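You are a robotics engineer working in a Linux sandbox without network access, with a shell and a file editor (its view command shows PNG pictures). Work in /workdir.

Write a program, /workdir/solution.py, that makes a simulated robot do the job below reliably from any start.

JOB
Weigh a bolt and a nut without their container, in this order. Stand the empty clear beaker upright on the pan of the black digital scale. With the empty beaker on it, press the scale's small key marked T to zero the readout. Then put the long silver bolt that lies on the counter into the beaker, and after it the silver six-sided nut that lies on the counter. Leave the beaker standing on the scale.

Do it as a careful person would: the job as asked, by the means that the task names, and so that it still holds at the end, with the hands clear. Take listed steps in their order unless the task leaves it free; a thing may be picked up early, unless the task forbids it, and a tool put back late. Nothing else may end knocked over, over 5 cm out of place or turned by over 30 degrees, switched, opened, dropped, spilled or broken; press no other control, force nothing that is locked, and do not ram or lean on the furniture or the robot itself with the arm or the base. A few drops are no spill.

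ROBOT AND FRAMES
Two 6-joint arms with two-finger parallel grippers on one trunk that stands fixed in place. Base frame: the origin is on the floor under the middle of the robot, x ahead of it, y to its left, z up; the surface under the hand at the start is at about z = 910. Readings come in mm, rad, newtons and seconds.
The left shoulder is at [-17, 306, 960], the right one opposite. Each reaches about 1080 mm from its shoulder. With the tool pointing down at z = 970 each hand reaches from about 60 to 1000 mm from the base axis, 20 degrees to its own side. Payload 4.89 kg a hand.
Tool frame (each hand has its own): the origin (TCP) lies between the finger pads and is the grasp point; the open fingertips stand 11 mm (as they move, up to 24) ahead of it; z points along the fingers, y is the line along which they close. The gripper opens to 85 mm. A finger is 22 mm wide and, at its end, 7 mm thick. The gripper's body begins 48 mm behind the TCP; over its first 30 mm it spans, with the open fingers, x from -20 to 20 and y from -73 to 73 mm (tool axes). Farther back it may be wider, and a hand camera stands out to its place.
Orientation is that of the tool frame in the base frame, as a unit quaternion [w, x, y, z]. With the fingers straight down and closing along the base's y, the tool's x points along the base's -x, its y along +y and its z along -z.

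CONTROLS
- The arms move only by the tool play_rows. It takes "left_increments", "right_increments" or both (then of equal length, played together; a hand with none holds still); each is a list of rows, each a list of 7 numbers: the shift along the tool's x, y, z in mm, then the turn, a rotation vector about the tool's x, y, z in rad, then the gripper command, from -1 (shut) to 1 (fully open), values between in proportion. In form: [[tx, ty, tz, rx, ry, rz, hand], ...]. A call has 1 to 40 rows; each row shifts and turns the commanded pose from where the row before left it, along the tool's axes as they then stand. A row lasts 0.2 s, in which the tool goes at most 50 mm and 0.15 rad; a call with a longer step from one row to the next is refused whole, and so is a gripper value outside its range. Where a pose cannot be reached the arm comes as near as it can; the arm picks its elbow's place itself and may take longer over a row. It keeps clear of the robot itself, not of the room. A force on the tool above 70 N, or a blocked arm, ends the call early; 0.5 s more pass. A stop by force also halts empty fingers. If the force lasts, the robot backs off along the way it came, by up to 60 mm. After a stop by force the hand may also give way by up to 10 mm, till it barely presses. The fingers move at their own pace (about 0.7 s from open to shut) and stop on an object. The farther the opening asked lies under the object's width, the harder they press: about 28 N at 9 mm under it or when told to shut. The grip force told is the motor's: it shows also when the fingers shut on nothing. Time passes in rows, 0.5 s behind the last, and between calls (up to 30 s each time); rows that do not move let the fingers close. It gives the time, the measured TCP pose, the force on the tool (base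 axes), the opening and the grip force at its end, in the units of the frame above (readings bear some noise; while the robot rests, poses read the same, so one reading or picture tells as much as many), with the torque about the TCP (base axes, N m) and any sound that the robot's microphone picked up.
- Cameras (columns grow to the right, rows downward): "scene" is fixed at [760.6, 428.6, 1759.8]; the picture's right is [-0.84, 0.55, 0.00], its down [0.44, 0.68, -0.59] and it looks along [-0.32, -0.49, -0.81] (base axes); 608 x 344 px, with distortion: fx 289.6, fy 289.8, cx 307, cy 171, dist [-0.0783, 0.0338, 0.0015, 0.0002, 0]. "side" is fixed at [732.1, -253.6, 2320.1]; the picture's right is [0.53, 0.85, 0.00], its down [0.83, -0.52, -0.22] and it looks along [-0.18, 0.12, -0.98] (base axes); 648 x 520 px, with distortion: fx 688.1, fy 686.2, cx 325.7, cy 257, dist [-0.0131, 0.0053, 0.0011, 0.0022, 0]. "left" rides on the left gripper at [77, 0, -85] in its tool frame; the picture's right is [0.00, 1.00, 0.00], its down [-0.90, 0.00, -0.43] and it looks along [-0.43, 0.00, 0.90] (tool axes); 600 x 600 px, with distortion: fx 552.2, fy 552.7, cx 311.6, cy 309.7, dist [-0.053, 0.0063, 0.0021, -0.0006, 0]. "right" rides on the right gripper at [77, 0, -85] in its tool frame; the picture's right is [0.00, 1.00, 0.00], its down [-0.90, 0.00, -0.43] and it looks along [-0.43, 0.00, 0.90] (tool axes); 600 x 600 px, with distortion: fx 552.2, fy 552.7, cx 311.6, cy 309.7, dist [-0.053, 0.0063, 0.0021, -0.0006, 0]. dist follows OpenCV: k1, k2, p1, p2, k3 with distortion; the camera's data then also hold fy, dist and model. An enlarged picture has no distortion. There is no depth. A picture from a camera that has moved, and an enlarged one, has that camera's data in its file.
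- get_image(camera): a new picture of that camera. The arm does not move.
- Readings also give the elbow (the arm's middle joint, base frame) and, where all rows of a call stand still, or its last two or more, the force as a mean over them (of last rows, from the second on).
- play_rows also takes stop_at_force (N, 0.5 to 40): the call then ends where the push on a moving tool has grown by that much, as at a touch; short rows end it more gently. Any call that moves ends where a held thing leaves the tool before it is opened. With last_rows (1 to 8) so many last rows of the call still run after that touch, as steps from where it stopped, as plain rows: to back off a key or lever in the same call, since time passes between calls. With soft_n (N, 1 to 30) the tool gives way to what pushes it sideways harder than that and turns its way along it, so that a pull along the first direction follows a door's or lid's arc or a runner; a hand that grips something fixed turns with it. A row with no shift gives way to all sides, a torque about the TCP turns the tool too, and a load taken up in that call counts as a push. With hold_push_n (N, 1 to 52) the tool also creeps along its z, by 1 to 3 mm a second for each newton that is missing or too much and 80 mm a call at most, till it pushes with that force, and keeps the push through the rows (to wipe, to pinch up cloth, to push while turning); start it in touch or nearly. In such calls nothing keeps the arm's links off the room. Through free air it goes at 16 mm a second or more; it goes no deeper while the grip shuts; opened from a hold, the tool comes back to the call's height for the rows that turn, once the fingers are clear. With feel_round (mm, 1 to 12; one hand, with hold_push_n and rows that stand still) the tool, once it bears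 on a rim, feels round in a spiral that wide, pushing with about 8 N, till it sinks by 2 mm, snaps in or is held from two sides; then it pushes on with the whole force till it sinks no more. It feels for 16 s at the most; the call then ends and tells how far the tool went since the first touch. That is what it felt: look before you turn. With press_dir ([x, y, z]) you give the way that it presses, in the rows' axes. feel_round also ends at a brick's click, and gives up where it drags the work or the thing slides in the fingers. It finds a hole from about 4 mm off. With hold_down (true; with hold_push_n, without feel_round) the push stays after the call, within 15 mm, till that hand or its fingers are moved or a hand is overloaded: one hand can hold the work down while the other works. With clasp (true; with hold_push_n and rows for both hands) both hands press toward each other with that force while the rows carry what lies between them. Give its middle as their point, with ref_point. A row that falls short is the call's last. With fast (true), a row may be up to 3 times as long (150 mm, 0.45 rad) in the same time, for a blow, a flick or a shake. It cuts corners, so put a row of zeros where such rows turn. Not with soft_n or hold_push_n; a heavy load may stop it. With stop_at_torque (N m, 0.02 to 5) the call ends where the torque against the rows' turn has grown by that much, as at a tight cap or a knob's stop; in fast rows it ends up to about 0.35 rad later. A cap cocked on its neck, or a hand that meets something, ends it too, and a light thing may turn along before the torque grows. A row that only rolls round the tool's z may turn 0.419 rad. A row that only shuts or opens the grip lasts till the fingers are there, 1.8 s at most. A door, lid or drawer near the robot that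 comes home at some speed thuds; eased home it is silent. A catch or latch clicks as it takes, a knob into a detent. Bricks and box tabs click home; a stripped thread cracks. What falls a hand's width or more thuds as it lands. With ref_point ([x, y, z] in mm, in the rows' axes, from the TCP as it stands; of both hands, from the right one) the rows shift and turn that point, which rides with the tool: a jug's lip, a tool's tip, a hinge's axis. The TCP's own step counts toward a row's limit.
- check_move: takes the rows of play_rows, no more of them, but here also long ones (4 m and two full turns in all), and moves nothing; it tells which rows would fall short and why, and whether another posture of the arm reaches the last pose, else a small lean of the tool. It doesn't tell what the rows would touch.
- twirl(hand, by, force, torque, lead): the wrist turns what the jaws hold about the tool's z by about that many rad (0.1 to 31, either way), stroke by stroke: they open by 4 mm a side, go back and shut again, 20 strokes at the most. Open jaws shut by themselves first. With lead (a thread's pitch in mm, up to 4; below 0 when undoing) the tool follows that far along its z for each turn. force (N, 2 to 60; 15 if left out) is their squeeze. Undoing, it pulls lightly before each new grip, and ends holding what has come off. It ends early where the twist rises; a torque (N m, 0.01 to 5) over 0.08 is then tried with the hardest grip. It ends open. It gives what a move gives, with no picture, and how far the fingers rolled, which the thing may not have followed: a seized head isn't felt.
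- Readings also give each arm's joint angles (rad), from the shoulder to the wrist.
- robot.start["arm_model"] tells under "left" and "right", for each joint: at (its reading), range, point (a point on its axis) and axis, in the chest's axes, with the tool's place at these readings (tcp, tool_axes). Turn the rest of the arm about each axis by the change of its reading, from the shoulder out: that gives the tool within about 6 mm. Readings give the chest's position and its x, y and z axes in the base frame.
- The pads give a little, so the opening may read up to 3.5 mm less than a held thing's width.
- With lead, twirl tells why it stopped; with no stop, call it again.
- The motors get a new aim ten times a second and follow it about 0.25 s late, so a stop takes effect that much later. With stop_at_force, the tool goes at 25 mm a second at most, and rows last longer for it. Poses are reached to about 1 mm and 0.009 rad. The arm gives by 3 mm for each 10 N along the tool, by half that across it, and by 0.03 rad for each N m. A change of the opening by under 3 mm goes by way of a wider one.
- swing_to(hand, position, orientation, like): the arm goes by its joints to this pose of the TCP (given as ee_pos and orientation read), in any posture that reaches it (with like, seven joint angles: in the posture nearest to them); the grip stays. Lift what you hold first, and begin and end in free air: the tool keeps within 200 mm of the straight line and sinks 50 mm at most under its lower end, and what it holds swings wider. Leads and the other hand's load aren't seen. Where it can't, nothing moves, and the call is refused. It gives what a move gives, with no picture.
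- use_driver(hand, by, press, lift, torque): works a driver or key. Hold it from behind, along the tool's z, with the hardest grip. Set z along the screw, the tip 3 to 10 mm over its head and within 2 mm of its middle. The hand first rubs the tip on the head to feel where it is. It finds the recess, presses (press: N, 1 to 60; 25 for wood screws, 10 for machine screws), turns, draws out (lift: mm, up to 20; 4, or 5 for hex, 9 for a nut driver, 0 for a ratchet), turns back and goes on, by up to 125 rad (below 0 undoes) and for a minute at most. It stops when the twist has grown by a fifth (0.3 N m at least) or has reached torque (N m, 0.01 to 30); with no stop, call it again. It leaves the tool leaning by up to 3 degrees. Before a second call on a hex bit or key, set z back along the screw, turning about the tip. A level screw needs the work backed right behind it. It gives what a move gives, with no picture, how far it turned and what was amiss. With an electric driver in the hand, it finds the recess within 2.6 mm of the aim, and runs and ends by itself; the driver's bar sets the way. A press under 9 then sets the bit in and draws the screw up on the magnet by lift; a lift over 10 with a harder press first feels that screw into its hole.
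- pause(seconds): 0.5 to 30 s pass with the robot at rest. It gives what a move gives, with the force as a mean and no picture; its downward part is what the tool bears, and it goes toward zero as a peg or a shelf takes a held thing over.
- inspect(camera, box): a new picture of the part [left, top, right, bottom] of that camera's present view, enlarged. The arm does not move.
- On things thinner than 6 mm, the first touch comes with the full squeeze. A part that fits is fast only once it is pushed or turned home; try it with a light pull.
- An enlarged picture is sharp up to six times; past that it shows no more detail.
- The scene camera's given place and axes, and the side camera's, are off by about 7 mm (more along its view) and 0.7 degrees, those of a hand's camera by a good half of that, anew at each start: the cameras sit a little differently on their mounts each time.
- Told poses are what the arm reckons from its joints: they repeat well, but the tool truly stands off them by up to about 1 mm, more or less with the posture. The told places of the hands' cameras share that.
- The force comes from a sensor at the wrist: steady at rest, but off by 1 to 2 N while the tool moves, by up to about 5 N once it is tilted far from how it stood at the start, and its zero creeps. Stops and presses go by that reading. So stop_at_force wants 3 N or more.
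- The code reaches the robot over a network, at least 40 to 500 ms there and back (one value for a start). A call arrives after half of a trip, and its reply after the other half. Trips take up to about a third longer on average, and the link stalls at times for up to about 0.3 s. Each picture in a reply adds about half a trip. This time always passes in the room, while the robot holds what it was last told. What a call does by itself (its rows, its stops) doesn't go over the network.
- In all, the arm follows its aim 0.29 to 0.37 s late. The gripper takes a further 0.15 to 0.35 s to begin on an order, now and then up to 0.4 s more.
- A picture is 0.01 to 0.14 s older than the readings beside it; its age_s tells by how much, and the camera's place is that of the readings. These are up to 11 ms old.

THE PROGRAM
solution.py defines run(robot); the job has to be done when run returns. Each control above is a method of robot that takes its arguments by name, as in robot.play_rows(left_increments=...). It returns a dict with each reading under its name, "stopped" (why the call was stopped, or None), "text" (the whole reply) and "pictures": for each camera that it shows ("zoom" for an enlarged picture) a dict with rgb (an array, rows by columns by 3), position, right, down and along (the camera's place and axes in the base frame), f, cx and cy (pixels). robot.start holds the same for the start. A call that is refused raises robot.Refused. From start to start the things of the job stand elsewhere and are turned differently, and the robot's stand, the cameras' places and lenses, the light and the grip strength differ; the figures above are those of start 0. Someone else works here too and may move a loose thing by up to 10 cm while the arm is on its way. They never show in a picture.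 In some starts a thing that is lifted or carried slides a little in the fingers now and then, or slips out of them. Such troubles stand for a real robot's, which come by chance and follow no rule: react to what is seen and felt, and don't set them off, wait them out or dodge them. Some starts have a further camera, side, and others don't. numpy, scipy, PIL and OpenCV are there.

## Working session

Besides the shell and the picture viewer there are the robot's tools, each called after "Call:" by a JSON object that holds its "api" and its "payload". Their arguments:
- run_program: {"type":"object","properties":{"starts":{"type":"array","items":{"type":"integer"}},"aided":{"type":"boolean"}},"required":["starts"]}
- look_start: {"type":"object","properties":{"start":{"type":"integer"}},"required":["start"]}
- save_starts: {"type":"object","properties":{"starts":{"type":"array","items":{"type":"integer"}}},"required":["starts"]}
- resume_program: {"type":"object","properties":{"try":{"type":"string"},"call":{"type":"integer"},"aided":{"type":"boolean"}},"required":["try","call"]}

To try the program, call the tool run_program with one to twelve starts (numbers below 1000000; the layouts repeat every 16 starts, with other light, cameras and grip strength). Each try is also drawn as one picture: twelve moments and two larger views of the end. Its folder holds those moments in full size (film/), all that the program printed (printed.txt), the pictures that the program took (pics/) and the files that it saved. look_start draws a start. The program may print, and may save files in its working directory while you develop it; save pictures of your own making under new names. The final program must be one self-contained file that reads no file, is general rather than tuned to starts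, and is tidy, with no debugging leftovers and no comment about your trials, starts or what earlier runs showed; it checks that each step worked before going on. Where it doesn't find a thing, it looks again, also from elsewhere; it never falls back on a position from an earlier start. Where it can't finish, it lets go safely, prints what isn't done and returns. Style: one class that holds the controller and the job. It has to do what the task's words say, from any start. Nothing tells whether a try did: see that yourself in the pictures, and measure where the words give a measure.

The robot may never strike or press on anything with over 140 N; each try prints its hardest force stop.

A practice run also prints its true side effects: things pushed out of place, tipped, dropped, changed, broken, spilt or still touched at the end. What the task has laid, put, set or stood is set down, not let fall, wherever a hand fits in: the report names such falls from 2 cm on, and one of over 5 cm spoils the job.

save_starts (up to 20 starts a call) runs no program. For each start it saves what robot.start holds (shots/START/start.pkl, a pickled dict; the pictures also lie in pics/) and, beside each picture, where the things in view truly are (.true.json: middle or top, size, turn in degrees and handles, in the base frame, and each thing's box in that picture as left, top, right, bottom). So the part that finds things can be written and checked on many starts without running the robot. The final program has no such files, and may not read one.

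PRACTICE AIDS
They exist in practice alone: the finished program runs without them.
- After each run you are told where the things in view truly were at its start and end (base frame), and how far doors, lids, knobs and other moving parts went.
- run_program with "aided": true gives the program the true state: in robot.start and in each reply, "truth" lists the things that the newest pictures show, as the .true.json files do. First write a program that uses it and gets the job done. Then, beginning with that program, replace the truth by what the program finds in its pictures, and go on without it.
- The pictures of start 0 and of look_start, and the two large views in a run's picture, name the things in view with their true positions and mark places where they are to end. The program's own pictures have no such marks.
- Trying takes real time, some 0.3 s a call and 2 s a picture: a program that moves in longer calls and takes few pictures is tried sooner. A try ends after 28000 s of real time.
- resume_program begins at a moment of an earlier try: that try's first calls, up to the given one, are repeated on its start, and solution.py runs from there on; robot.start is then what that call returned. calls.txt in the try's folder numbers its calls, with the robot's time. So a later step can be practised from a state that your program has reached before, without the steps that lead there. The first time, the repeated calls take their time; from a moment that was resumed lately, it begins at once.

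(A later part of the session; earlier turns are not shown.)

```bash
cd /workdir && python3 -c "
import json,glob,pickle
for s in range(16):
    d=pickle.load(open(f'shots/{s}/start.pkl','rb'))
    seen={}
    for c in ['scene','side','left','right']:
        try: t=json.load(open(f'shots/{s}/pics/000_{c}.true.json'))
        except: continue
        items=t if isinstance(t,list) else t.get('things',t)
        for it in items:
            seen.setdefault(it['name'],[it,[]])[1].append(c)
    print('---',s,d['left_ee_pos'],d['right_ee_pos'],{c:(p['rgb'].shape,[round(x) for x in p['position']],p['f']) for c,p in d['pictures'].items()})
    for n,(it,cs) in seen.items():
        print('   ',n,{k:v for k,v in it.items() if k not in('name','box')},cs)
"
```

```text
--- 0 [385.7, 38.1, 1244.0] [398.5, -257.2, 1274.2] {'scene': ((344, 608, 3), [761, 429, 1760], 289.6), 'right': ((600, 600, 3), [321, -256, 1359], 552.2), 'left': ((600, 600, 3), [309, 39, 1328], 552.2), 'side': ((520, 648, 3), [732, -254, 2320], 688.1)}
    lab beaker {'centre': [537.0, -502.0, 957.0], 'size': [75.0, 71.0, 95.0], 'yaw': 161.0, 'tilt': 0, 'foot_top_z': [910.0, 1005.0]} ['scene', 'side', 'left', 'right']
    kitchen scale pan {'top': [538.0, -54.0, 928.0], 'size': [146.0, 140.0], 'yaw': -90.0} ['scene', 'side', 'left', 'right']
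    kitchen scale tare button {'centre': [434.0, -109.0, 929.0], 'handles': [[434.0, -109.0, 931.0]], 'moves': 'slides', 'axis': [0.0, 0.0, -1.0], 'now': -0.0, 'shut_open': [0.0, 2.0]} ['scene', 'side', 'left', 'right']
    40 mm M5 bolt {'centre': [670.0, 263.0, 914.0], 'size': [45.0, 8.0, 7.0], 'yaw': -24.0, 'tilt': 0, 'foot_top_z': [910.0, 917.0]} ['scene', 'side', 'left', 'right']
    M8 nut {'centre': [746.0, 126.0, 913.0], 'size': [15.0, 13.0, 6.0], 'yaw': 134.0, 'tilt': 0, 'foot_top_z': [910.0, 916.0]} ['scene', 'side', 'left', 'right']
    kitchen scale {'centre': [520.0, -54.0, 919.0], 'size': [170.0, 220.0, 18.0], 'yaw': -90.0, 'tilt': 0, 'foot_top_z': [910.0, 928.0]} ['scene', 'side', 'left', 'right']
    black printer door {'centre': [648.0, -542.0, 1132.0], 'handles': [[636.0, -646.0, 1113.0]], 'moves': 'turns', 'axis': [0.0, 0.0, -1.0], 'pivot': [647.0, -418.0, 910.0], 'now': 0.0, 'shut_open': [0.0, 100.0]} ['scene', 'side', 'left', 'right']
    insulating tape {'centre': [500.0, 276.0, 919.0], 'size': [62.0, 62.0, 19.0], 'yaw': -90.0, 'tilt': 0, 'foot_top_z': [910.0, 929.0]} ['scene', 'side', 'left', 'right']
--- 1 [372.1, 111.6, 1251.8] [493.8, -264.7, 1234.1] {'scene': ((344, 608, 3), [541, 988, 1713], 427.1), 'right': ((600, 600, 3), [418, -264, 1319], 552.2), 'left': ((600, 600, 3), [296, 111, 1336], 552.2), 'side': ((520, 648, 3), [764, 92, 1900], 503.3)}
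    lab beaker {'centre': [663.0, -293.0, 957.0], 'size': [75.0, 71.0, 95.0], 'yaw': 35.0, 'tilt': 0, 'foot_top_z': [910.0, 1005.0]} ['scene', 'side', 'left', 'right']
    kitchen scale pan {'top': [538.0, 67.0, 928.0], 'size': [146.0, 140.0], 'yaw': -90.0} ['scene', 'side', 'left', 'right']
    kitchen scale tare button {'centre': [434.0, 12.0, 929.0], 'handles': [[434.0, 12.0, 931.0]], 'moves': 'slides', 'axis': [0.0, 0.0, -1.0], 'now': -0.0, 'shut_open': [0.0, 2.0]} ['scene', 'side', 'left', 'right']
    40 mm M5 bolt {'centre': [612.0, 220.0, 914.0], 'size': [45.0, 8.0, 7.0], 'yaw': -3.0, 'tilt': 0, 'foot_top_z': [910.0, 917.0]} ['scene', 'side', 'left', 'right']
    M8 nut {'centre': [804.0, 194.0, 913.0], 'size': [15.0, 13.0, 6.0], 'yaw': 66.0, 'tilt': 0, 'foot_top_z': [910.0, 916.0]} ['scene', 'side', 'left', 'right']
    black printer door {'centre': [648.0, -542.0, 1132.0], 'handles': [[636.0, -646.0, 1113.0]], 'moves': 'turns', 'axis': [0.0, 0.0, -1.0], 'pivot': [647.0, -418.0, 910.0], 'now': 0.0, 'shut_open': [0.0, 100.0]} ['scene', 'side', 'left', 'right']
    kitchen scale {'centre': [520.0, 67.0, 919.0], 'size': [170.0, 220.0, 18.0], 'yaw': -90.0, 'tilt': 0, 'foot_top_z': [910.0, 928.0]} ['scene', 'side', 'left', 'right']
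    black printer head {'centre': [770.0, -526.0, 1240.0], 'moves': 'slides', 'axis': [0.0, -1.0, 0.0], 'now': -0.0, 'shut_open': [-70.0, 100.0]} ['scene', 'side', 'left', 'right']
--- 2 [374.0, 103.5, 1276.9] [441.2, -174.7, 1227.0] {'scene': ((344, 608, 3), [859, 944, 1708], 427.1), 'right': ((600, 600, 3), [365, -175, 1312], 552.2), 'left': ((600, 600, 3), [297, 103, 1361], 552.2), 'side': ((520, 648, 3), [707, 215, 1899], 482.2)}
    lab beaker {'centre': [588.0, -285.0, 957.0], 'size': [75.0, 71.0, 95.0], 'yaw': 179.0, 'tilt': 0, 'foot_top_z': [910.0, 1005.0]} ['scene', 'side', 'left', 'right']
    kitchen scale pan {'top': [703.0, 50.0, 928.0], 'size': [146.0, 140.0], 'yaw': -90.0} ['scene', 'side', 'left', 'right']
    kitchen scale tare button {'centre': [599.0, -5.0, 929.0], 'handles': [[599.0, -5.0, 931.0]], 'moves': 'slides', 'axis': [0.0, 0.0, -1.0], 'now': -0.0, 'shut_open': [0.0, 2.0]} ['scene', 'side', 'left', 'right']
    40 mm M5 bolt {'centre': [456.0, 142.0, 914.0], 'size': [45.0, 8.0, 7.0], 'yaw': 40.0, 'tilt': 0, 'foot_top_z': [910.0, 917.0]} ['scene', 'side', 'left', 'right']
    M8 nut {'centre': [787.0, 215.0, 913.0], 'size': [15.0, 13.0, 6.0], 'yaw': -112.0, 'tilt': 0, 'foot_top_z': [910.0, 916.0]} ['scene', 'side', 'left', 'right']
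    black printer door {'centre': [648.0, -492.0, 1132.0], 'handles': [[636.0, -596.0, 1113.0]], 'moves': 'turns', 'axis': [0.0, 0.0, -1.0], 'pivot': [647.0, -368.0, 910.0], 'now': 0.0, 'shut_open': [0.0, 100.0]} ['scene', 'side', 'left', 'right']
    black printer head {'centre': [770.0, -476.0, 1240.0], 'moves': 'slides', 'axis': [0.0, -1.0, 0.0], 'now': -0.0, 'shut_open': [-70.0, 100.0]} ['scene', 'side', 'left', 'right']
--- 3 [383.1, 62.3, 1229.5] [328.8, -206.0, 1325.1] {'scene': ((344, 608, 3), [764, -112, 1982], 427.1), 'right': ((600, 600, 3), [251, -206, 1410], 552.2), 'left': ((600, 600, 3), [306, 63, 1314], 552.2), 'side': ((520, 648, 3), [404, -515, 2311], 657.9)}
    lab beaker {'centre': [500.0, -443.0, 957.0], 'size': [75.0, 71.0, 95.0], 'yaw': 69.0, 'tilt': 0, 'foot_top_z': [910.0, 1005.0]} ['scene', 'side', 'left', 'right']
    kitchen scale pan {'top': [538.0, -133.0, 928.0], 'size': [146.0, 140.0], 'yaw': -90.0} ['scene', 'side', 'left', 'right']
    kitchen scale tare button {'centre': [434.0, -188.0, 929.0], 'handles': [[434.0, -188.0, 931.0]], 'moves': 'slides', 'axis': [0.0, 0.0, -1.0], 'now': -0.0, 'shut_open': [0.0, 2.0]} ['scene', 'side', 'left', 'right']
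    40 mm M5 bolt {'centre': [459.0, 288.0, 914.0], 'size': [45.0, 8.0, 7.0], 'yaw': 40.0, 'tilt': 0, 'foot_top_z': [910.0, 917.0]} ['scene', 'side', 'left', 'right']
    M8 nut {'centre': [701.0, 166.0, 913.0], 'size': [15.0, 13.0, 6.0], 'yaw': -113.0, 'tilt': 0, 'foot_top_z': [910.0, 916.0]} ['scene', 'side', 'left', 'right']
    insulating tape {'centre': [500.0, 197.0, 919.0], 'size': [62.0, 62.0, 19.0], 'yaw': -90.0, 'tilt': 0, 'foot_top_z': [910.0, 929.0]} ['scene', 'side', 'left', 'right']
    kitchen scale {'centre': [520.0, -133.0, 919.0], 'size': [170.0, 220.0, 18.0], 'yaw': -90.0, 'tilt': 0, 'foot_top_z': [910.0, 928.0]} ['scene', 'side', 'left', 'right']
--- 4 [377.8, 286.9, 1319.0] [457.3, -127.1, 1225.9] {'scene': ((344, 608, 3), [746, 165, 1930], 427.1), 'right': ((600, 600, 3), [380, -128, 1311], 552.2), 'left': ((600, 600, 3), [300, 287, 1403], 552.2), 'side': ((520, 648, 3), [108, 252, 1930], 501.0)}
    lab beaker {'centre': [601.0, -174.0, 957.0], 'size': [75.0, 71.0, 95.0], 'yaw': 175.0, 'tilt': 0, 'foot_top_z': [910.0, 1005.0]} ['scene', 'side', 'left', 'right']
    kitchen scale pan {'top': [538.0, 141.0, 928.0], 'size': [146.0, 140.0], 'yaw': -90.0} ['scene', 'side', 'left', 'right']
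    kitchen scale tare button {'centre': [434.0, 86.0, 929.0], 'handles': [[434.0, 86.0, 931.0]], 'moves': 'slides', 'axis': [0.0, 0.0, -1.0], 'now': -0.0, 'shut_open': [0.0, 2.0]} ['scene', 'side', 'left', 'right']
    40 mm M5 bolt {'centre': [414.0, 493.0, 914.0], 'size': [45.0, 8.0, 7.0], 'yaw': -105.0, 'tilt': 0, 'foot_top_z': [910.0, 917.0]} ['scene', 'side', 'left', 'right']
    M8 nut {'centre': [658.0, 157.0, 913.0], 'size': [15.0, 13.0, 6.0], 'yaw': -168.0, 'tilt': 0, 'foot_top_z': [910.0, 916.0]} ['scene', 'side', 'left', 'right']
    kitchen scale {'centre': [520.0, 141.0, 919.0], 'size': [170.0, 220.0, 18.0], 'yaw': -90.0, 'tilt': 0, 'foot_top_z': [910.0, 928.0]} ['scene', 'side', 'left', 'right']
--- 5 [428.9, 202.1, 1243.5] [378.4, -84.4, 1251.6] {'scene': ((344, 608, 3), [721, 132, 1865], 427.1), 'right': ((600, 600, 3), [301, -85, 1336], 552.2), 'left': ((600, 600, 3), [351, 203, 1328], 552.2), 'side': ((520, 648, 3), [436, -332, 2189], 688.1)}
    lab beaker {'centre': [445.0, -146.0, 957.0], 'size': [75.0, 71.0, 95.0], 'yaw': -102.0, 'tilt': 0, 'foot_top_z': [910.0, 1005.0]} ['scene', 'side', 'left', 'right']
    kitchen scale pan {'top': [538.0, 3.0, 928.0], 'size': [146.0, 140.0], 'yaw': -90.0} ['scene', 'side', 'left', 'right']
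    kitchen scale tare button {'centre': [434.0, -52.0, 929.0], 'handles': [[434.0, -52.0, 931.0]], 'moves': 'slides', 'axis': [0.0, 0.0, -1.0], 'now': -0.0, 'shut_open': [0.0, 2.0]} ['scene', 'side', 'left', 'right']
    40 mm M5 bolt {'centre': [582.0, 282.0, 914.0], 'size': [45.0, 8.0, 7.0], 'yaw': -141.0, 'tilt': 0, 'foot_top_z': [910.0, 917.0]} ['scene', 'side', 'left', 'right']
    M8 nut {'centre': [621.0, 405.0, 913.0], 'size': [15.0, 13.0, 6.0], 'yaw': 102.0, 'tilt': 0, 'foot_top_z': [910.0, 916.0]} ['scene', 'side', 'left', 'right']
    insulating tape {'centre': [500.0, 333.0, 919.0], 'size': [62.0, 62.0, 19.0], 'yaw': -90.0, 'tilt': 0, 'foot_top_z': [910.0, 929.0]} ['scene', 'side', 'left', 'right']
    kitchen scale {'centre': [520.0, 3.0, 919.0], 'size': [170.0, 220.0, 18.0], 'yaw': -90.0, 'tilt': 0, 'foot_top_z': [910.0, 928.0]} ['scene', 'side', 'left', 'right']
--- 6 [382.1, 65.0, 1228.4] [462.6, -316.5, 1237.7] {'scene': ((344, 608, 3), [655, 356, 1684], 354.1), 'right': ((600, 600, 3), [386, -316, 1323], 552.2), 'left': ((600, 600, 3), [306, 64, 1313], 552.2), 'side': ((520, 648, 3), [150, -52, 1873], 596.1)}
    lab beaker {'centre': [454.0, -357.0, 957.0], 'size': [75.0, 71.0, 95.0], 'yaw': 2.0, 'tilt': 0, 'foot_top_z': [910.0, 1005.0]} ['scene', 'side', 'left', 'right']
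    kitchen scale pan {'top': [466.0, 0.0, 928.0], 'size': [146.0, 140.0], 'yaw': -90.0} ['scene', 'side', 'left', 'right']
    kitchen scale tare button {'centre': [362.0, -55.0, 929.0], 'handles': [[362.0, -55.0, 931.0]], 'moves': 'slides', 'axis': [0.0, 0.0, -1.0], 'now': -0.0, 'shut_open': [0.0, 2.0]} ['scene', 'side', 'left', 'right']
    40 mm M5 bolt {'centre': [365.0, 120.0, 914.0], 'size': [45.0, 8.0, 7.0], 'yaw': 6.0, 'tilt': 0, 'foot_top_z': [910.0, 917.0]} ['scene', 'side', 'left', 'right']
    M8 nut {'centre': [420.0, 218.0, 913.0], 'size': [15.0, 13.0, 6.0], 'yaw': 98.0, 'tilt': 0, 'foot_top_z': [910.0, 916.0]} ['scene', 'side', 'left', 'right']
    black printer door {'centre': [648.0, -542.0, 1132.0], 'handles': [[636.0, -646.0, 1113.0]], 'moves': 'turns', 'axis': [0.0, 0.0, -1.0], 'pivot': [647.0, -418.0, 910.0], 'now': 0.0, 'shut_open': [0.0, 100.0]} ['scene', 'side', 'left', 'right']
    kitchen scale {'centre': [448.0, 0.0, 919.0], 'size': [170.0, 220.0, 18.0], 'yaw': -90.0, 'tilt': 0, 'foot_top_z': [910.0, 928.0]} ['scene', 'side', 'left', 'right']
    insulating tape {'centre': [428.0, 330.0, 919.0], 'size': [62.0, 62.0, 19.0], 'yaw': -90.0, 'tilt': 0, 'foot_top_z': [910.0, 929.0]} ['scene', 'side', 'left', 'right']
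--- 7 [388.3, 13.1, 1246.8] [367.6, -299.6, 1316.8] {'scene': ((344, 608, 3), [770, 343, 1735], 304.6), 'right': ((600, 600, 3), [290, -299, 1402], 552.2), 'left': ((600, 600, 3), [312, 14, 1331], 552.2), 'side': ((520, 648, 3), [627, -296, 1987], 534.6)}
    lab beaker {'centre': [570.0, -544.0, 957.0], 'size': [75.0, 71.0, 95.0], 'yaw': -139.0, 'tilt': 0, 'foot_top_z': [910.0, 1005.0]} ['scene', 'side', 'left', 'right']
    kitchen scale pan {'top': [538.0, -108.0, 928.0], 'size': [146.0, 140.0], 'yaw': -90.0} ['scene', 'side', 'left', 'right']
    kitchen scale tare button {'centre': [434.0, -163.0, 929.0], 'handles': [[434.0, -163.0, 931.0]], 'moves': 'slides', 'axis': [0.0, 0.0, -1.0], 'now': -0.0, 'shut_open': [0.0, 2.0]} ['scene', 'side', 'left', 'right']
    40 mm M5 bolt {'centre': [515.0, 17.0, 914.0], 'size': [45.0, 8.0, 7.0], 'yaw': -2.0, 'tilt': 0, 'foot_top_z': [910.0, 917.0]} ['scene', 'side', 'left', 'right']
    M8 nut {'centre': [735.0, 80.0, 913.0], 'size': [15.0, 13.0, 6.0], 'yaw': 130.0, 'tilt': 0, 'foot_top_z': [910.0, 916.0]} ['scene', 'side', 'left', 'right']
    kitchen scale {'centre': [520.0, -108.0, 919.0], 'size': [170.0, 220.0, 18.0], 'yaw': -90.0, 'tilt': 0, 'foot_top_z': [910.0, 928.0]} ['scene', 'side', 'left', 'right']
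    insulating tape {'centre': [500.0, 222.0, 919.0], 'size': [62.0, 62.0, 19.0], 'yaw': -90.0, 'tilt': 0, 'foot_top_z': [910.0, 929.0]} ['scene', 'side', 'left', 'right']
    black printer door {'centre': [648.0, -592.0, 1132.0], 'handles': [[636.0, -696.0, 1113.0]], 'moves': 'turns', 'axis': [0.0, 0.0, -1.0], 'pivot': [647.0, -468.0, 910.0], 'now': 0.0, 'shut_open': [0.0, 100.0]} ['scene', 'side', 'left', 'right']
--- 8 [375.8, 95.3, 1289.9] [325.6, -210.6, 1316.4] {'scene': ((344, 608, 3), [448, 768, 1665], 351.1), 'right': ((600, 600, 3), [250, -210, 1401], 552.2), 'left': ((600, 600, 3), [299, 95, 1374], 552.2), 'side': ((520, 648, 3), [647, -44, 2114], 535.0)}
    lab beaker {'centre': [486.0, -498.0, 957.0], 'size': [75.0, 71.0, 95.0], 'yaw': 67.0, 'tilt': 0, 'foot_top_z': [910.0, 1005.0]} ['scene', 'side', 'left', 'right']
    kitchen scale pan {'top': [632.0, -50.0, 928.0], 'size': [146.0, 140.0], 'yaw': -90.0} ['scene', 'side', 'left', 'right']
    kitchen scale tare button {'centre': [528.0, -105.0, 929.0], 'handles': [[528.0, -105.0, 931.0]], 'moves': 'slides', 'axis': [0.0, 0.0, -1.0], 'now': -0.0, 'shut_open': [0.0, 2.0]} ['scene', 'side', 'left', 'right']
    40 mm M5 bolt {'centre': [371.0, 49.0, 914.0], 'size': [45.0, 8.0, 7.0], 'yaw': 144.0, 'tilt': 0, 'foot_top_z': [910.0, 917.0]} ['scene', 'side', 'left', 'right']
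    M8 nut {'centre': [806.0, 335.0, 913.0], 'size': [15.0, 13.0, 6.0], 'yaw': 13.0, 'tilt': 0, 'foot_top_z': [910.0, 916.0]} ['scene', 'side', 'left', 'right']
--- 9 [385.8, -39.7, 1218.9] [349.3, -320.9, 1309.1] {'scene': ((344, 608, 3), [786, 388, 1719], 287.7), 'right': ((600, 600, 3), [272, -321, 1394], 552.2), 'left': ((600, 600, 3), [308, -40, 1303], 552.2), 'side': ((520, 648, 3), [704, -329, 2004], 531.4)}
    lab beaker {'centre': [493.0, -613.0, 957.0], 'size': [75.0, 71.0, 95.0], 'yaw': 119.0, 'tilt': 0, 'foot_top_z': [910.0, 1005.0]} ['scene', 'side', 'left', 'right']
    kitchen scale pan {'top': [538.0, -169.0, 928.0], 'size': [146.0, 140.0], 'yaw': -90.0} ['scene', 'side', 'left', 'right']
    kitchen scale tare button {'centre': [434.0, -224.0, 929.0], 'handles': [[434.0, -224.0, 931.0]], 'moves': 'slides', 'axis': [0.0, 0.0, -1.0], 'now': -0.0, 'shut_open': [0.0, 2.0]} ['scene', 'side', 'left', 'right']
    40 mm M5 bolt {'centre': [463.0, 55.0, 914.0], 'size': [45.0, 8.0, 7.0], 'yaw': 143.0, 'tilt': 0, 'foot_top_z': [910.0, 917.0]} ['scene', 'side', 'left', 'right']
    M8 nut {'centre': [782.0, 89.0, 913.0], 'size': [15.0, 13.0, 6.0], 'yaw': 45.0, 'tilt': 0, 'foot_top_z': [910.0, 916.0]} ['scene', 'side', 'left', 'right']
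    kitchen scale {'centre': [520.0, -169.0, 919.0], 'size': [170.0, 220.0, 18.0], 'yaw': -90.0, 'tilt': 0, 'foot_top_z': [910.0, 928.0]} ['scene', 'side', 'left', 'right']
    insulating tape {'centre': [500.0, 161.0, 919.0], 'size': [62.0, 62.0, 19.0], 'yaw': -90.0, 'tilt': 0, 'foot_top_z': [910.0, 929.0]} ['scene', 'side', 'left', 'right']
    black printer door {'centre': [648.0, -542.0, 1132.0], 'handles': [[636.0, -646.0, 1113.0]], 'moves': 'turns', 'axis': [0.0, 0.0, -1.0], 'pivot': [647.0, -418.0, 910.0], 'now': 0.0, 'shut_open': [0.0, 100.0]} ['scene', 'side', 'left', 'right']
--- 10 [372.6, 106.4, 1244.0] [359.3, -146.1, 1292.2] {'scene': ((344, 608, 3), [598, 554, 1804], 418.2), 'right': ((600, 600, 3), [282, -147, 1377], 552.2), 'left': ((600, 600, 3), [295, 107, 1328], 552.2), 'side': ((520, 648, 3), [517, -344, 1968], 560.5)}
    lab beaker {'centre': [593.0, -270.0, 957.0], 'size': [75.0, 71.0, 95.0], 'yaw': 71.0, 'tilt': 0, 'foot_top_z': [910.0, 1005.0]} ['scene', 'side', 'left', 'right']
    kitchen scale pan {'top': [689.0, 0.0, 928.0], 'size': [146.0, 140.0], 'yaw': -90.0} ['scene', 'side', 'left', 'right']
    kitchen scale tare button {'centre': [585.0, -55.0, 929.0], 'handles': [[585.0, -55.0, 931.0]], 'moves': 'slides', 'axis': [0.0, 0.0, -1.0], 'now': -0.0, 'shut_open': [0.0, 2.0]} ['scene', 'side', 'left', 'right']
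    40 mm M5 bolt {'centre': [357.0, 229.0, 914.0], 'size': [45.0, 8.0, 7.0], 'yaw': 83.0, 'tilt': 0, 'foot_top_z': [910.0, 917.0]} ['scene', 'side', 'left', 'right']
    M8 nut {'centre': [879.0, 79.0, 913.0], 'size': [15.0, 13.0, 6.0], 'yaw': 74.0, 'tilt': 0, 'foot_top_z': [910.0, 916.0]} ['scene', 'side', 'left', 'right']
--- 11 [386.6, -31.5, 1249.5] [154.0, -795.3, 1217.9] {'scene': ((344, 608, 3), [527, 483, 1546], 369.3), 'right': ((600, 600, 3), [78, -796, 1303], 552.2), 'left': ((600, 600, 3), [310, -32, 1333], 552.2), 'side': ((520, 648, 3), [676, -359, 1999], 503.7)}
    lab beaker {'centre': [439.0, -621.0, 957.0], 'size': [75.0, 71.0, 95.0], 'yaw': -43.0, 'tilt': 0, 'foot_top_z': [910.0, 1005.0]} ['scene', 'side', 'left', 'right']
    kitchen scale pan {'top': [538.0, -220.0, 928.0], 'size': [146.0, 140.0], 'yaw': -90.0} ['scene', 'side', 'left', 'right']
    kitchen scale tare button {'centre': [434.0, -275.0, 929.0], 'handles': [[434.0, -275.0, 931.0]], 'moves': 'slides', 'axis': [0.0, 0.0, -1.0], 'now': -0.0, 'shut_open': [0.0, 2.0]} ['scene', 'side', 'left', 'right']
    40 mm M5 bolt {'centre': [600.0, -24.0, 914.0], 'size': [45.0, 8.0, 7.0], 'yaw': 112.0, 'tilt': 0, 'foot_top_z': [910.0, 917.0]} ['scene', 'side', 'left', 'right']
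    M8 nut {'centre': [415.0, -111.0, 913.0], 'size': [15.0, 13.0, 6.0], 'yaw': -67.0, 'tilt': 0, 'foot_top_z': [910.0, 916.0]} ['scene', 'side', 'left', 'right']
    insulating tape {'centre': [500.0, 110.0, 919.0], 'size': [62.0, 62.0, 19.0], 'yaw': -90.0, 'tilt': 0, 'foot_top_z': [910.0, 929.0]} ['scene', 'side', 'left', 'right']
    kitchen scale {'centre': [520.0, -220.0, 919.0], 'size': [170.0, 220.0, 18.0], 'yaw': -90.0, 'tilt': 0, 'foot_top_z': [910.0, 928.0]} ['scene', 'side', 'left', 'right']
--- 12 [446.0, 339.3, 1216.8] [376.2, -98.1, 1285.4] {'scene': ((344, 608, 3), [789, 771, 1594], 299.3), 'right': ((600, 600, 3), [300, -99, 1370], 552.2), 'left': ((600, 600, 3), [369, 339, 1301], 552.2), 'side': ((520, 648, 3), [490, 188, 1983], 418.2)}
    lab beaker {'centre': [421.0, -146.0, 957.0], 'size': [75.0, 71.0, 95.0], 'yaw': -96.0, 'tilt': 0, 'foot_top_z': [910.0, 1005.0]} ['scene', 'side', 'left', 'right']
    kitchen scale pan {'top': [538.0, 125.0, 928.0], 'size': [146.0, 140.0], 'yaw': -90.0} ['scene', 'side', 'left', 'right']
    kitchen scale tare button {'centre': [434.0, 70.0, 929.0], 'handles': [[434.0, 70.0, 931.0]], 'moves': 'slides', 'axis': [0.0, 0.0, -1.0], 'now': -0.0, 'shut_open': [0.0, 2.0]} ['scene', 'side', 'left', 'right']
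    40 mm M5 bolt {'centre': [647.0, 282.0, 914.0], 'size': [45.0, 8.0, 7.0], 'yaw': -138.0, 'tilt': 0, 'foot_top_z': [910.0, 917.0]} ['scene', 'side', 'left', 'right']
    M8 nut {'centre': [690.0, 440.0, 913.0], 'size': [15.0, 13.0, 6.0], 'yaw': 148.0, 'tilt': 0, 'foot_top_z': [910.0, 916.0]} ['scene', 'side', 'left', 'right']
    insulating tape {'centre': [500.0, 455.0, 919.0], 'size': [62.0, 62.0, 19.0], 'yaw': -90.0, 'tilt': 0, 'foot_top_z': [910.0, 929.0]} ['scene', 'side', 'left', 'right']
    small carton right flap {'centre': [540.0, 633.0, 1020.0], 'handles': [[430.0, 665.0, 1019.0]], 'moves': 'turns', 'axis': [1.0, 0.0, 0.0], 'pivot': [540.0, 581.0, 1019.0], 'now': -0.0, 'shut_open': [0.0, 150.0]} ['scene', 'side', 'left', 'right']
    kitchen scale {'centre': [520.0, 125.0, 919.0], 'size': [170.0, 220.0, 18.0], 'yaw': -90.0, 'tilt': 0, 'foot_top_z': [910.0, 928.0]} ['scene', 'side', 'left', 'right']
    small carton {'centre': [540.0, 685.0, 964.0], 'size': [208.0, 220.0, 107.0], 'yaw': -90.0, 'tilt': 0, 'foot_top_z': [910.0, 1017.0]} ['scene', 'side', 'left', 'right']
--- 13 [433.5, 192.0, 1247.0] [344.7, -178.9, 1312.1] {'scene': ((344, 608, 3), [664, 884, 1459], 387.7), 'right': ((600, 600, 3), [267, -180, 1397], 552.2), 'left': ((600, 600, 3), [354, 192, 1330], 552.2), 'side': ((520, 648, 3), [795, 143, 2000], 551.5)}
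    lab beaker {'centre': [789.0, -286.0, 957.0], 'size': [75.0, 71.0, 95.0], 'yaw': -35.0, 'tilt': 0, 'foot_top_z': [910.0, 1005.0]} ['scene', 'side', 'left', 'right']
    kitchen scale pan {'top': [618.0, -50.0, 928.0], 'size': [146.0, 140.0], 'yaw': -90.0} ['scene', 'side', 'left', 'right']
    kitchen scale tare button {'centre': [514.0, -105.0, 929.0], 'handles': [[514.0, -105.0, 931.0]], 'moves': 'slides', 'axis': [0.0, 0.0, -1.0], 'now': -0.0, 'shut_open': [0.0, 2.0]} ['scene', 'side', 'left', 'right']
    40 mm M5 bolt {'centre': [444.0, 293.0, 914.0], 'size': [45.0, 8.0, 7.0], 'yaw': 91.0, 'tilt': 0, 'foot_top_z': [910.0, 917.0]} ['scene', 'side', 'left', 'right']
    M8 nut {'centre': [636.0, 377.0, 913.0], 'size': [15.0, 13.0, 6.0], 'yaw': -77.0, 'tilt': 0, 'foot_top_z': [910.0, 916.0]} ['scene', 'side', 'left', 'right']
    insulating tape {'centre': [580.0, 280.0, 919.0], 'size': [62.0, 62.0, 19.0], 'yaw': -90.0, 'tilt': 0, 'foot_top_z': [910.0, 929.0]} ['scene', 'side', 'left', 'right']
    kitchen scale {'centre': [600.0, -50.0, 919.0], 'size': [170.0, 220.0, 18.0], 'yaw': -90.0, 'tilt': 0, 'foot_top_z': [910.0, 928.0]} ['scene', 'side', 'left', 'right']
--- 14 [459.0, 321.8, 1220.9] [385.6, -43.6, 1196.2] {'scene': ((344, 608, 3), [806, -375, 1589], 427.1), 'right': ((600, 600, 3), [309, -44, 1281], 552.2), 'left': ((600, 600, 3), [382, 321, 1305], 552.2), 'side': ((520, 648, 3), [567, 99, 1870], 663.7)}
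    lab beaker {'centre': [394.0, -124.0, 957.0], 'size': [75.0, 71.0, 95.0], 'yaw': -69.0, 'tilt': 0, 'foot_top_z': [910.0, 1005.0]} ['scene', 'side', 'left', 'right']
    kitchen scale pan {'top': [538.0, 193.0, 928.0], 'size': [146.0, 140.0], 'yaw': -90.0} ['scene', 'side', 'left', 'right']
    kitchen scale tare button {'centre': [434.0, 138.0, 929.0], 'handles': [[434.0, 138.0, 931.0]], 'moves': 'slides', 'axis': [0.0, 0.0, -1.0], 'now': -0.0, 'shut_open': [0.0, 2.0]} ['scene', 'side', 'left', 'right']
    40 mm M5 bolt {'centre': [373.0, 226.0, 914.0], 'size': [45.0, 8.0, 7.0], 'yaw': -120.0, 'tilt': 0, 'foot_top_z': [910.0, 917.0]} ['scene', 'side', 'left', 'right']
    M8 nut {'centre': [508.0, 362.0, 913.0], 'size': [15.0, 13.0, 6.0], 'yaw': -114.0, 'tilt': 0, 'foot_top_z': [910.0, 916.0]} ['scene', 'side', 'left', 'right']
    kitchen scale {'centre': [520.0, 193.0, 919.0], 'size': [170.0, 220.0, 18.0], 'yaw': -90.0, 'tilt': 0, 'foot_top_z': [910.0, 928.0]} ['scene', 'side', 'left', 'right']
    insulating tape {'centre': [500.0, 523.0, 919.0], 'size': [62.0, 62.0, 19.0], 'yaw': -90.0, 'tilt': 0, 'foot_top_z': [910.0, 929.0]} ['scene', 'side', 'left', 'right']
    small carton right flap {'centre': [540.0, 633.0, 1020.0], 'handles': [[430.0, 665.0, 1019.0]], 'moves': 'turns', 'axis': [1.0, 0.0, 0.0], 'pivot': [540.0, 581.0, 1019.0], 'now': -0.0, 'shut_open': [0.0, 150.0]} ['scene', 'side', 'left', 'right']
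--- 15 [385.9, 275.2, 1304.7] [371.6, -111.2, 1277.0] {'scene': ((344, 608, 3), [39, 788, 1556], 427.1), 'right': ((600, 600, 3), [294, -112, 1362], 552.2), 'left': ((600, 600, 3), [309, 276, 1389], 552.2), 'side': ((520, 648, 3), [821, 113, 1941], 559.8)}
    lab beaker {'centre': [362.0, -49.0, 957.0], 'size': [75.0, 71.0, 95.0], 'yaw': -30.0, 'tilt': 0, 'foot_top_z': [910.0, 1005.0]} ['scene', 'side', 'left', 'right']
    kitchen scale pan {'top': [609.0, 50.0, 928.0], 'size': [146.0, 140.0], 'yaw': -90.0} ['scene', 'side', 'left', 'right']
    kitchen scale tare button {'centre': [505.0, -5.0, 929.0], 'handles': [[505.0, -5.0, 931.0]], 'moves': 'slides', 'axis': [0.0, 0.0, -1.0], 'now': -0.0, 'shut_open': [0.0, 2.0]} ['scene', 'side', 'left', 'right']
    40 mm M5 bolt {'centre': [690.0, 168.0, 914.0], 'size': [45.0, 8.0, 7.0], 'yaw': 170.0, 'tilt': 0, 'foot_top_z': [910.0, 917.0]} ['scene', 'side', 'left', 'right']
    M8 nut {'centre': [814.0, 366.0, 913.0], 'size': [15.0, 13.0, 6.0], 'yaw': -135.0, 'tilt': 0, 'foot_top_z': [910.0, 916.0]} ['scene', 'side', 'left', 'right']
    insulating tape {'centre': [571.0, 380.0, 919.0], 'size': [62.0, 62.0, 19.0], 'yaw': -90.0, 'tilt': 0, 'foot_top_z': [910.0, 929.0]} ['scene', 'side', 'left', 'right']
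    kitchen scale {'centre': [591.0, 50.0, 919.0], 'size': [170.0, 220.0, 18.0], 'yaw': -90.0, 'tilt': 0, 'foot_top_z': [910.0, 928.0]} ['scene', 'side', 'left', 'right']
```

```bash
cd /workdir && mkdir -p dev && cat > dev/mont.py <<'E'
import pickle,cv2,numpy as np,sys
def mont(imgs,cols,labels=None):
    h=max(i.shape[0] for i in imgs); w=max(i.shape[1] for i in imgs)
    rows=(len(imgs)+cols-1)//cols
    M=np.zeros((rows*h,cols*w,3),np.uint8)
    for k,i in enumerate(imgs):
        i=np.ascontiguousarray(i).copy()
        if i.ndim==2: i=np.dstack([i]*3)
        if labels: cv2.putText(i,str(labels[k]),(4,18),0,0.6,(255,0,0),2)
        M[k//cols*h:k//cols*h+i.shape[0],k%cols*w:k%cols*w+i.shape[1]]=i
    return M
def save(p,M): cv2.imwrite(p,M[...,::-1] if M.ndim==3 else M)
if __name__=='__main__':
    D=[pickle.load(open(f'shots/{s}/start.pkl','rb')) for s in range(16)]
    for c in ['scene']:
        for h in range(2):
            save(f'dev/{c}{h}.png',mont([d['pictures'][c]['rgb'] for d in D[h*8:h*8+8]],2,list(range(h*8,h*8+8))))
    for c in ['side','left','right']:
        save(f'dev/{c}.png',mont([cv2.resize(d['pictures'][c]['rgb'],None,fx=.65,fy=.65,interpolation=cv2.INTER_AREA) for d in D],4,list(range(16))))
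E
python3 dev/mont.py
```

```text
(no output)
```

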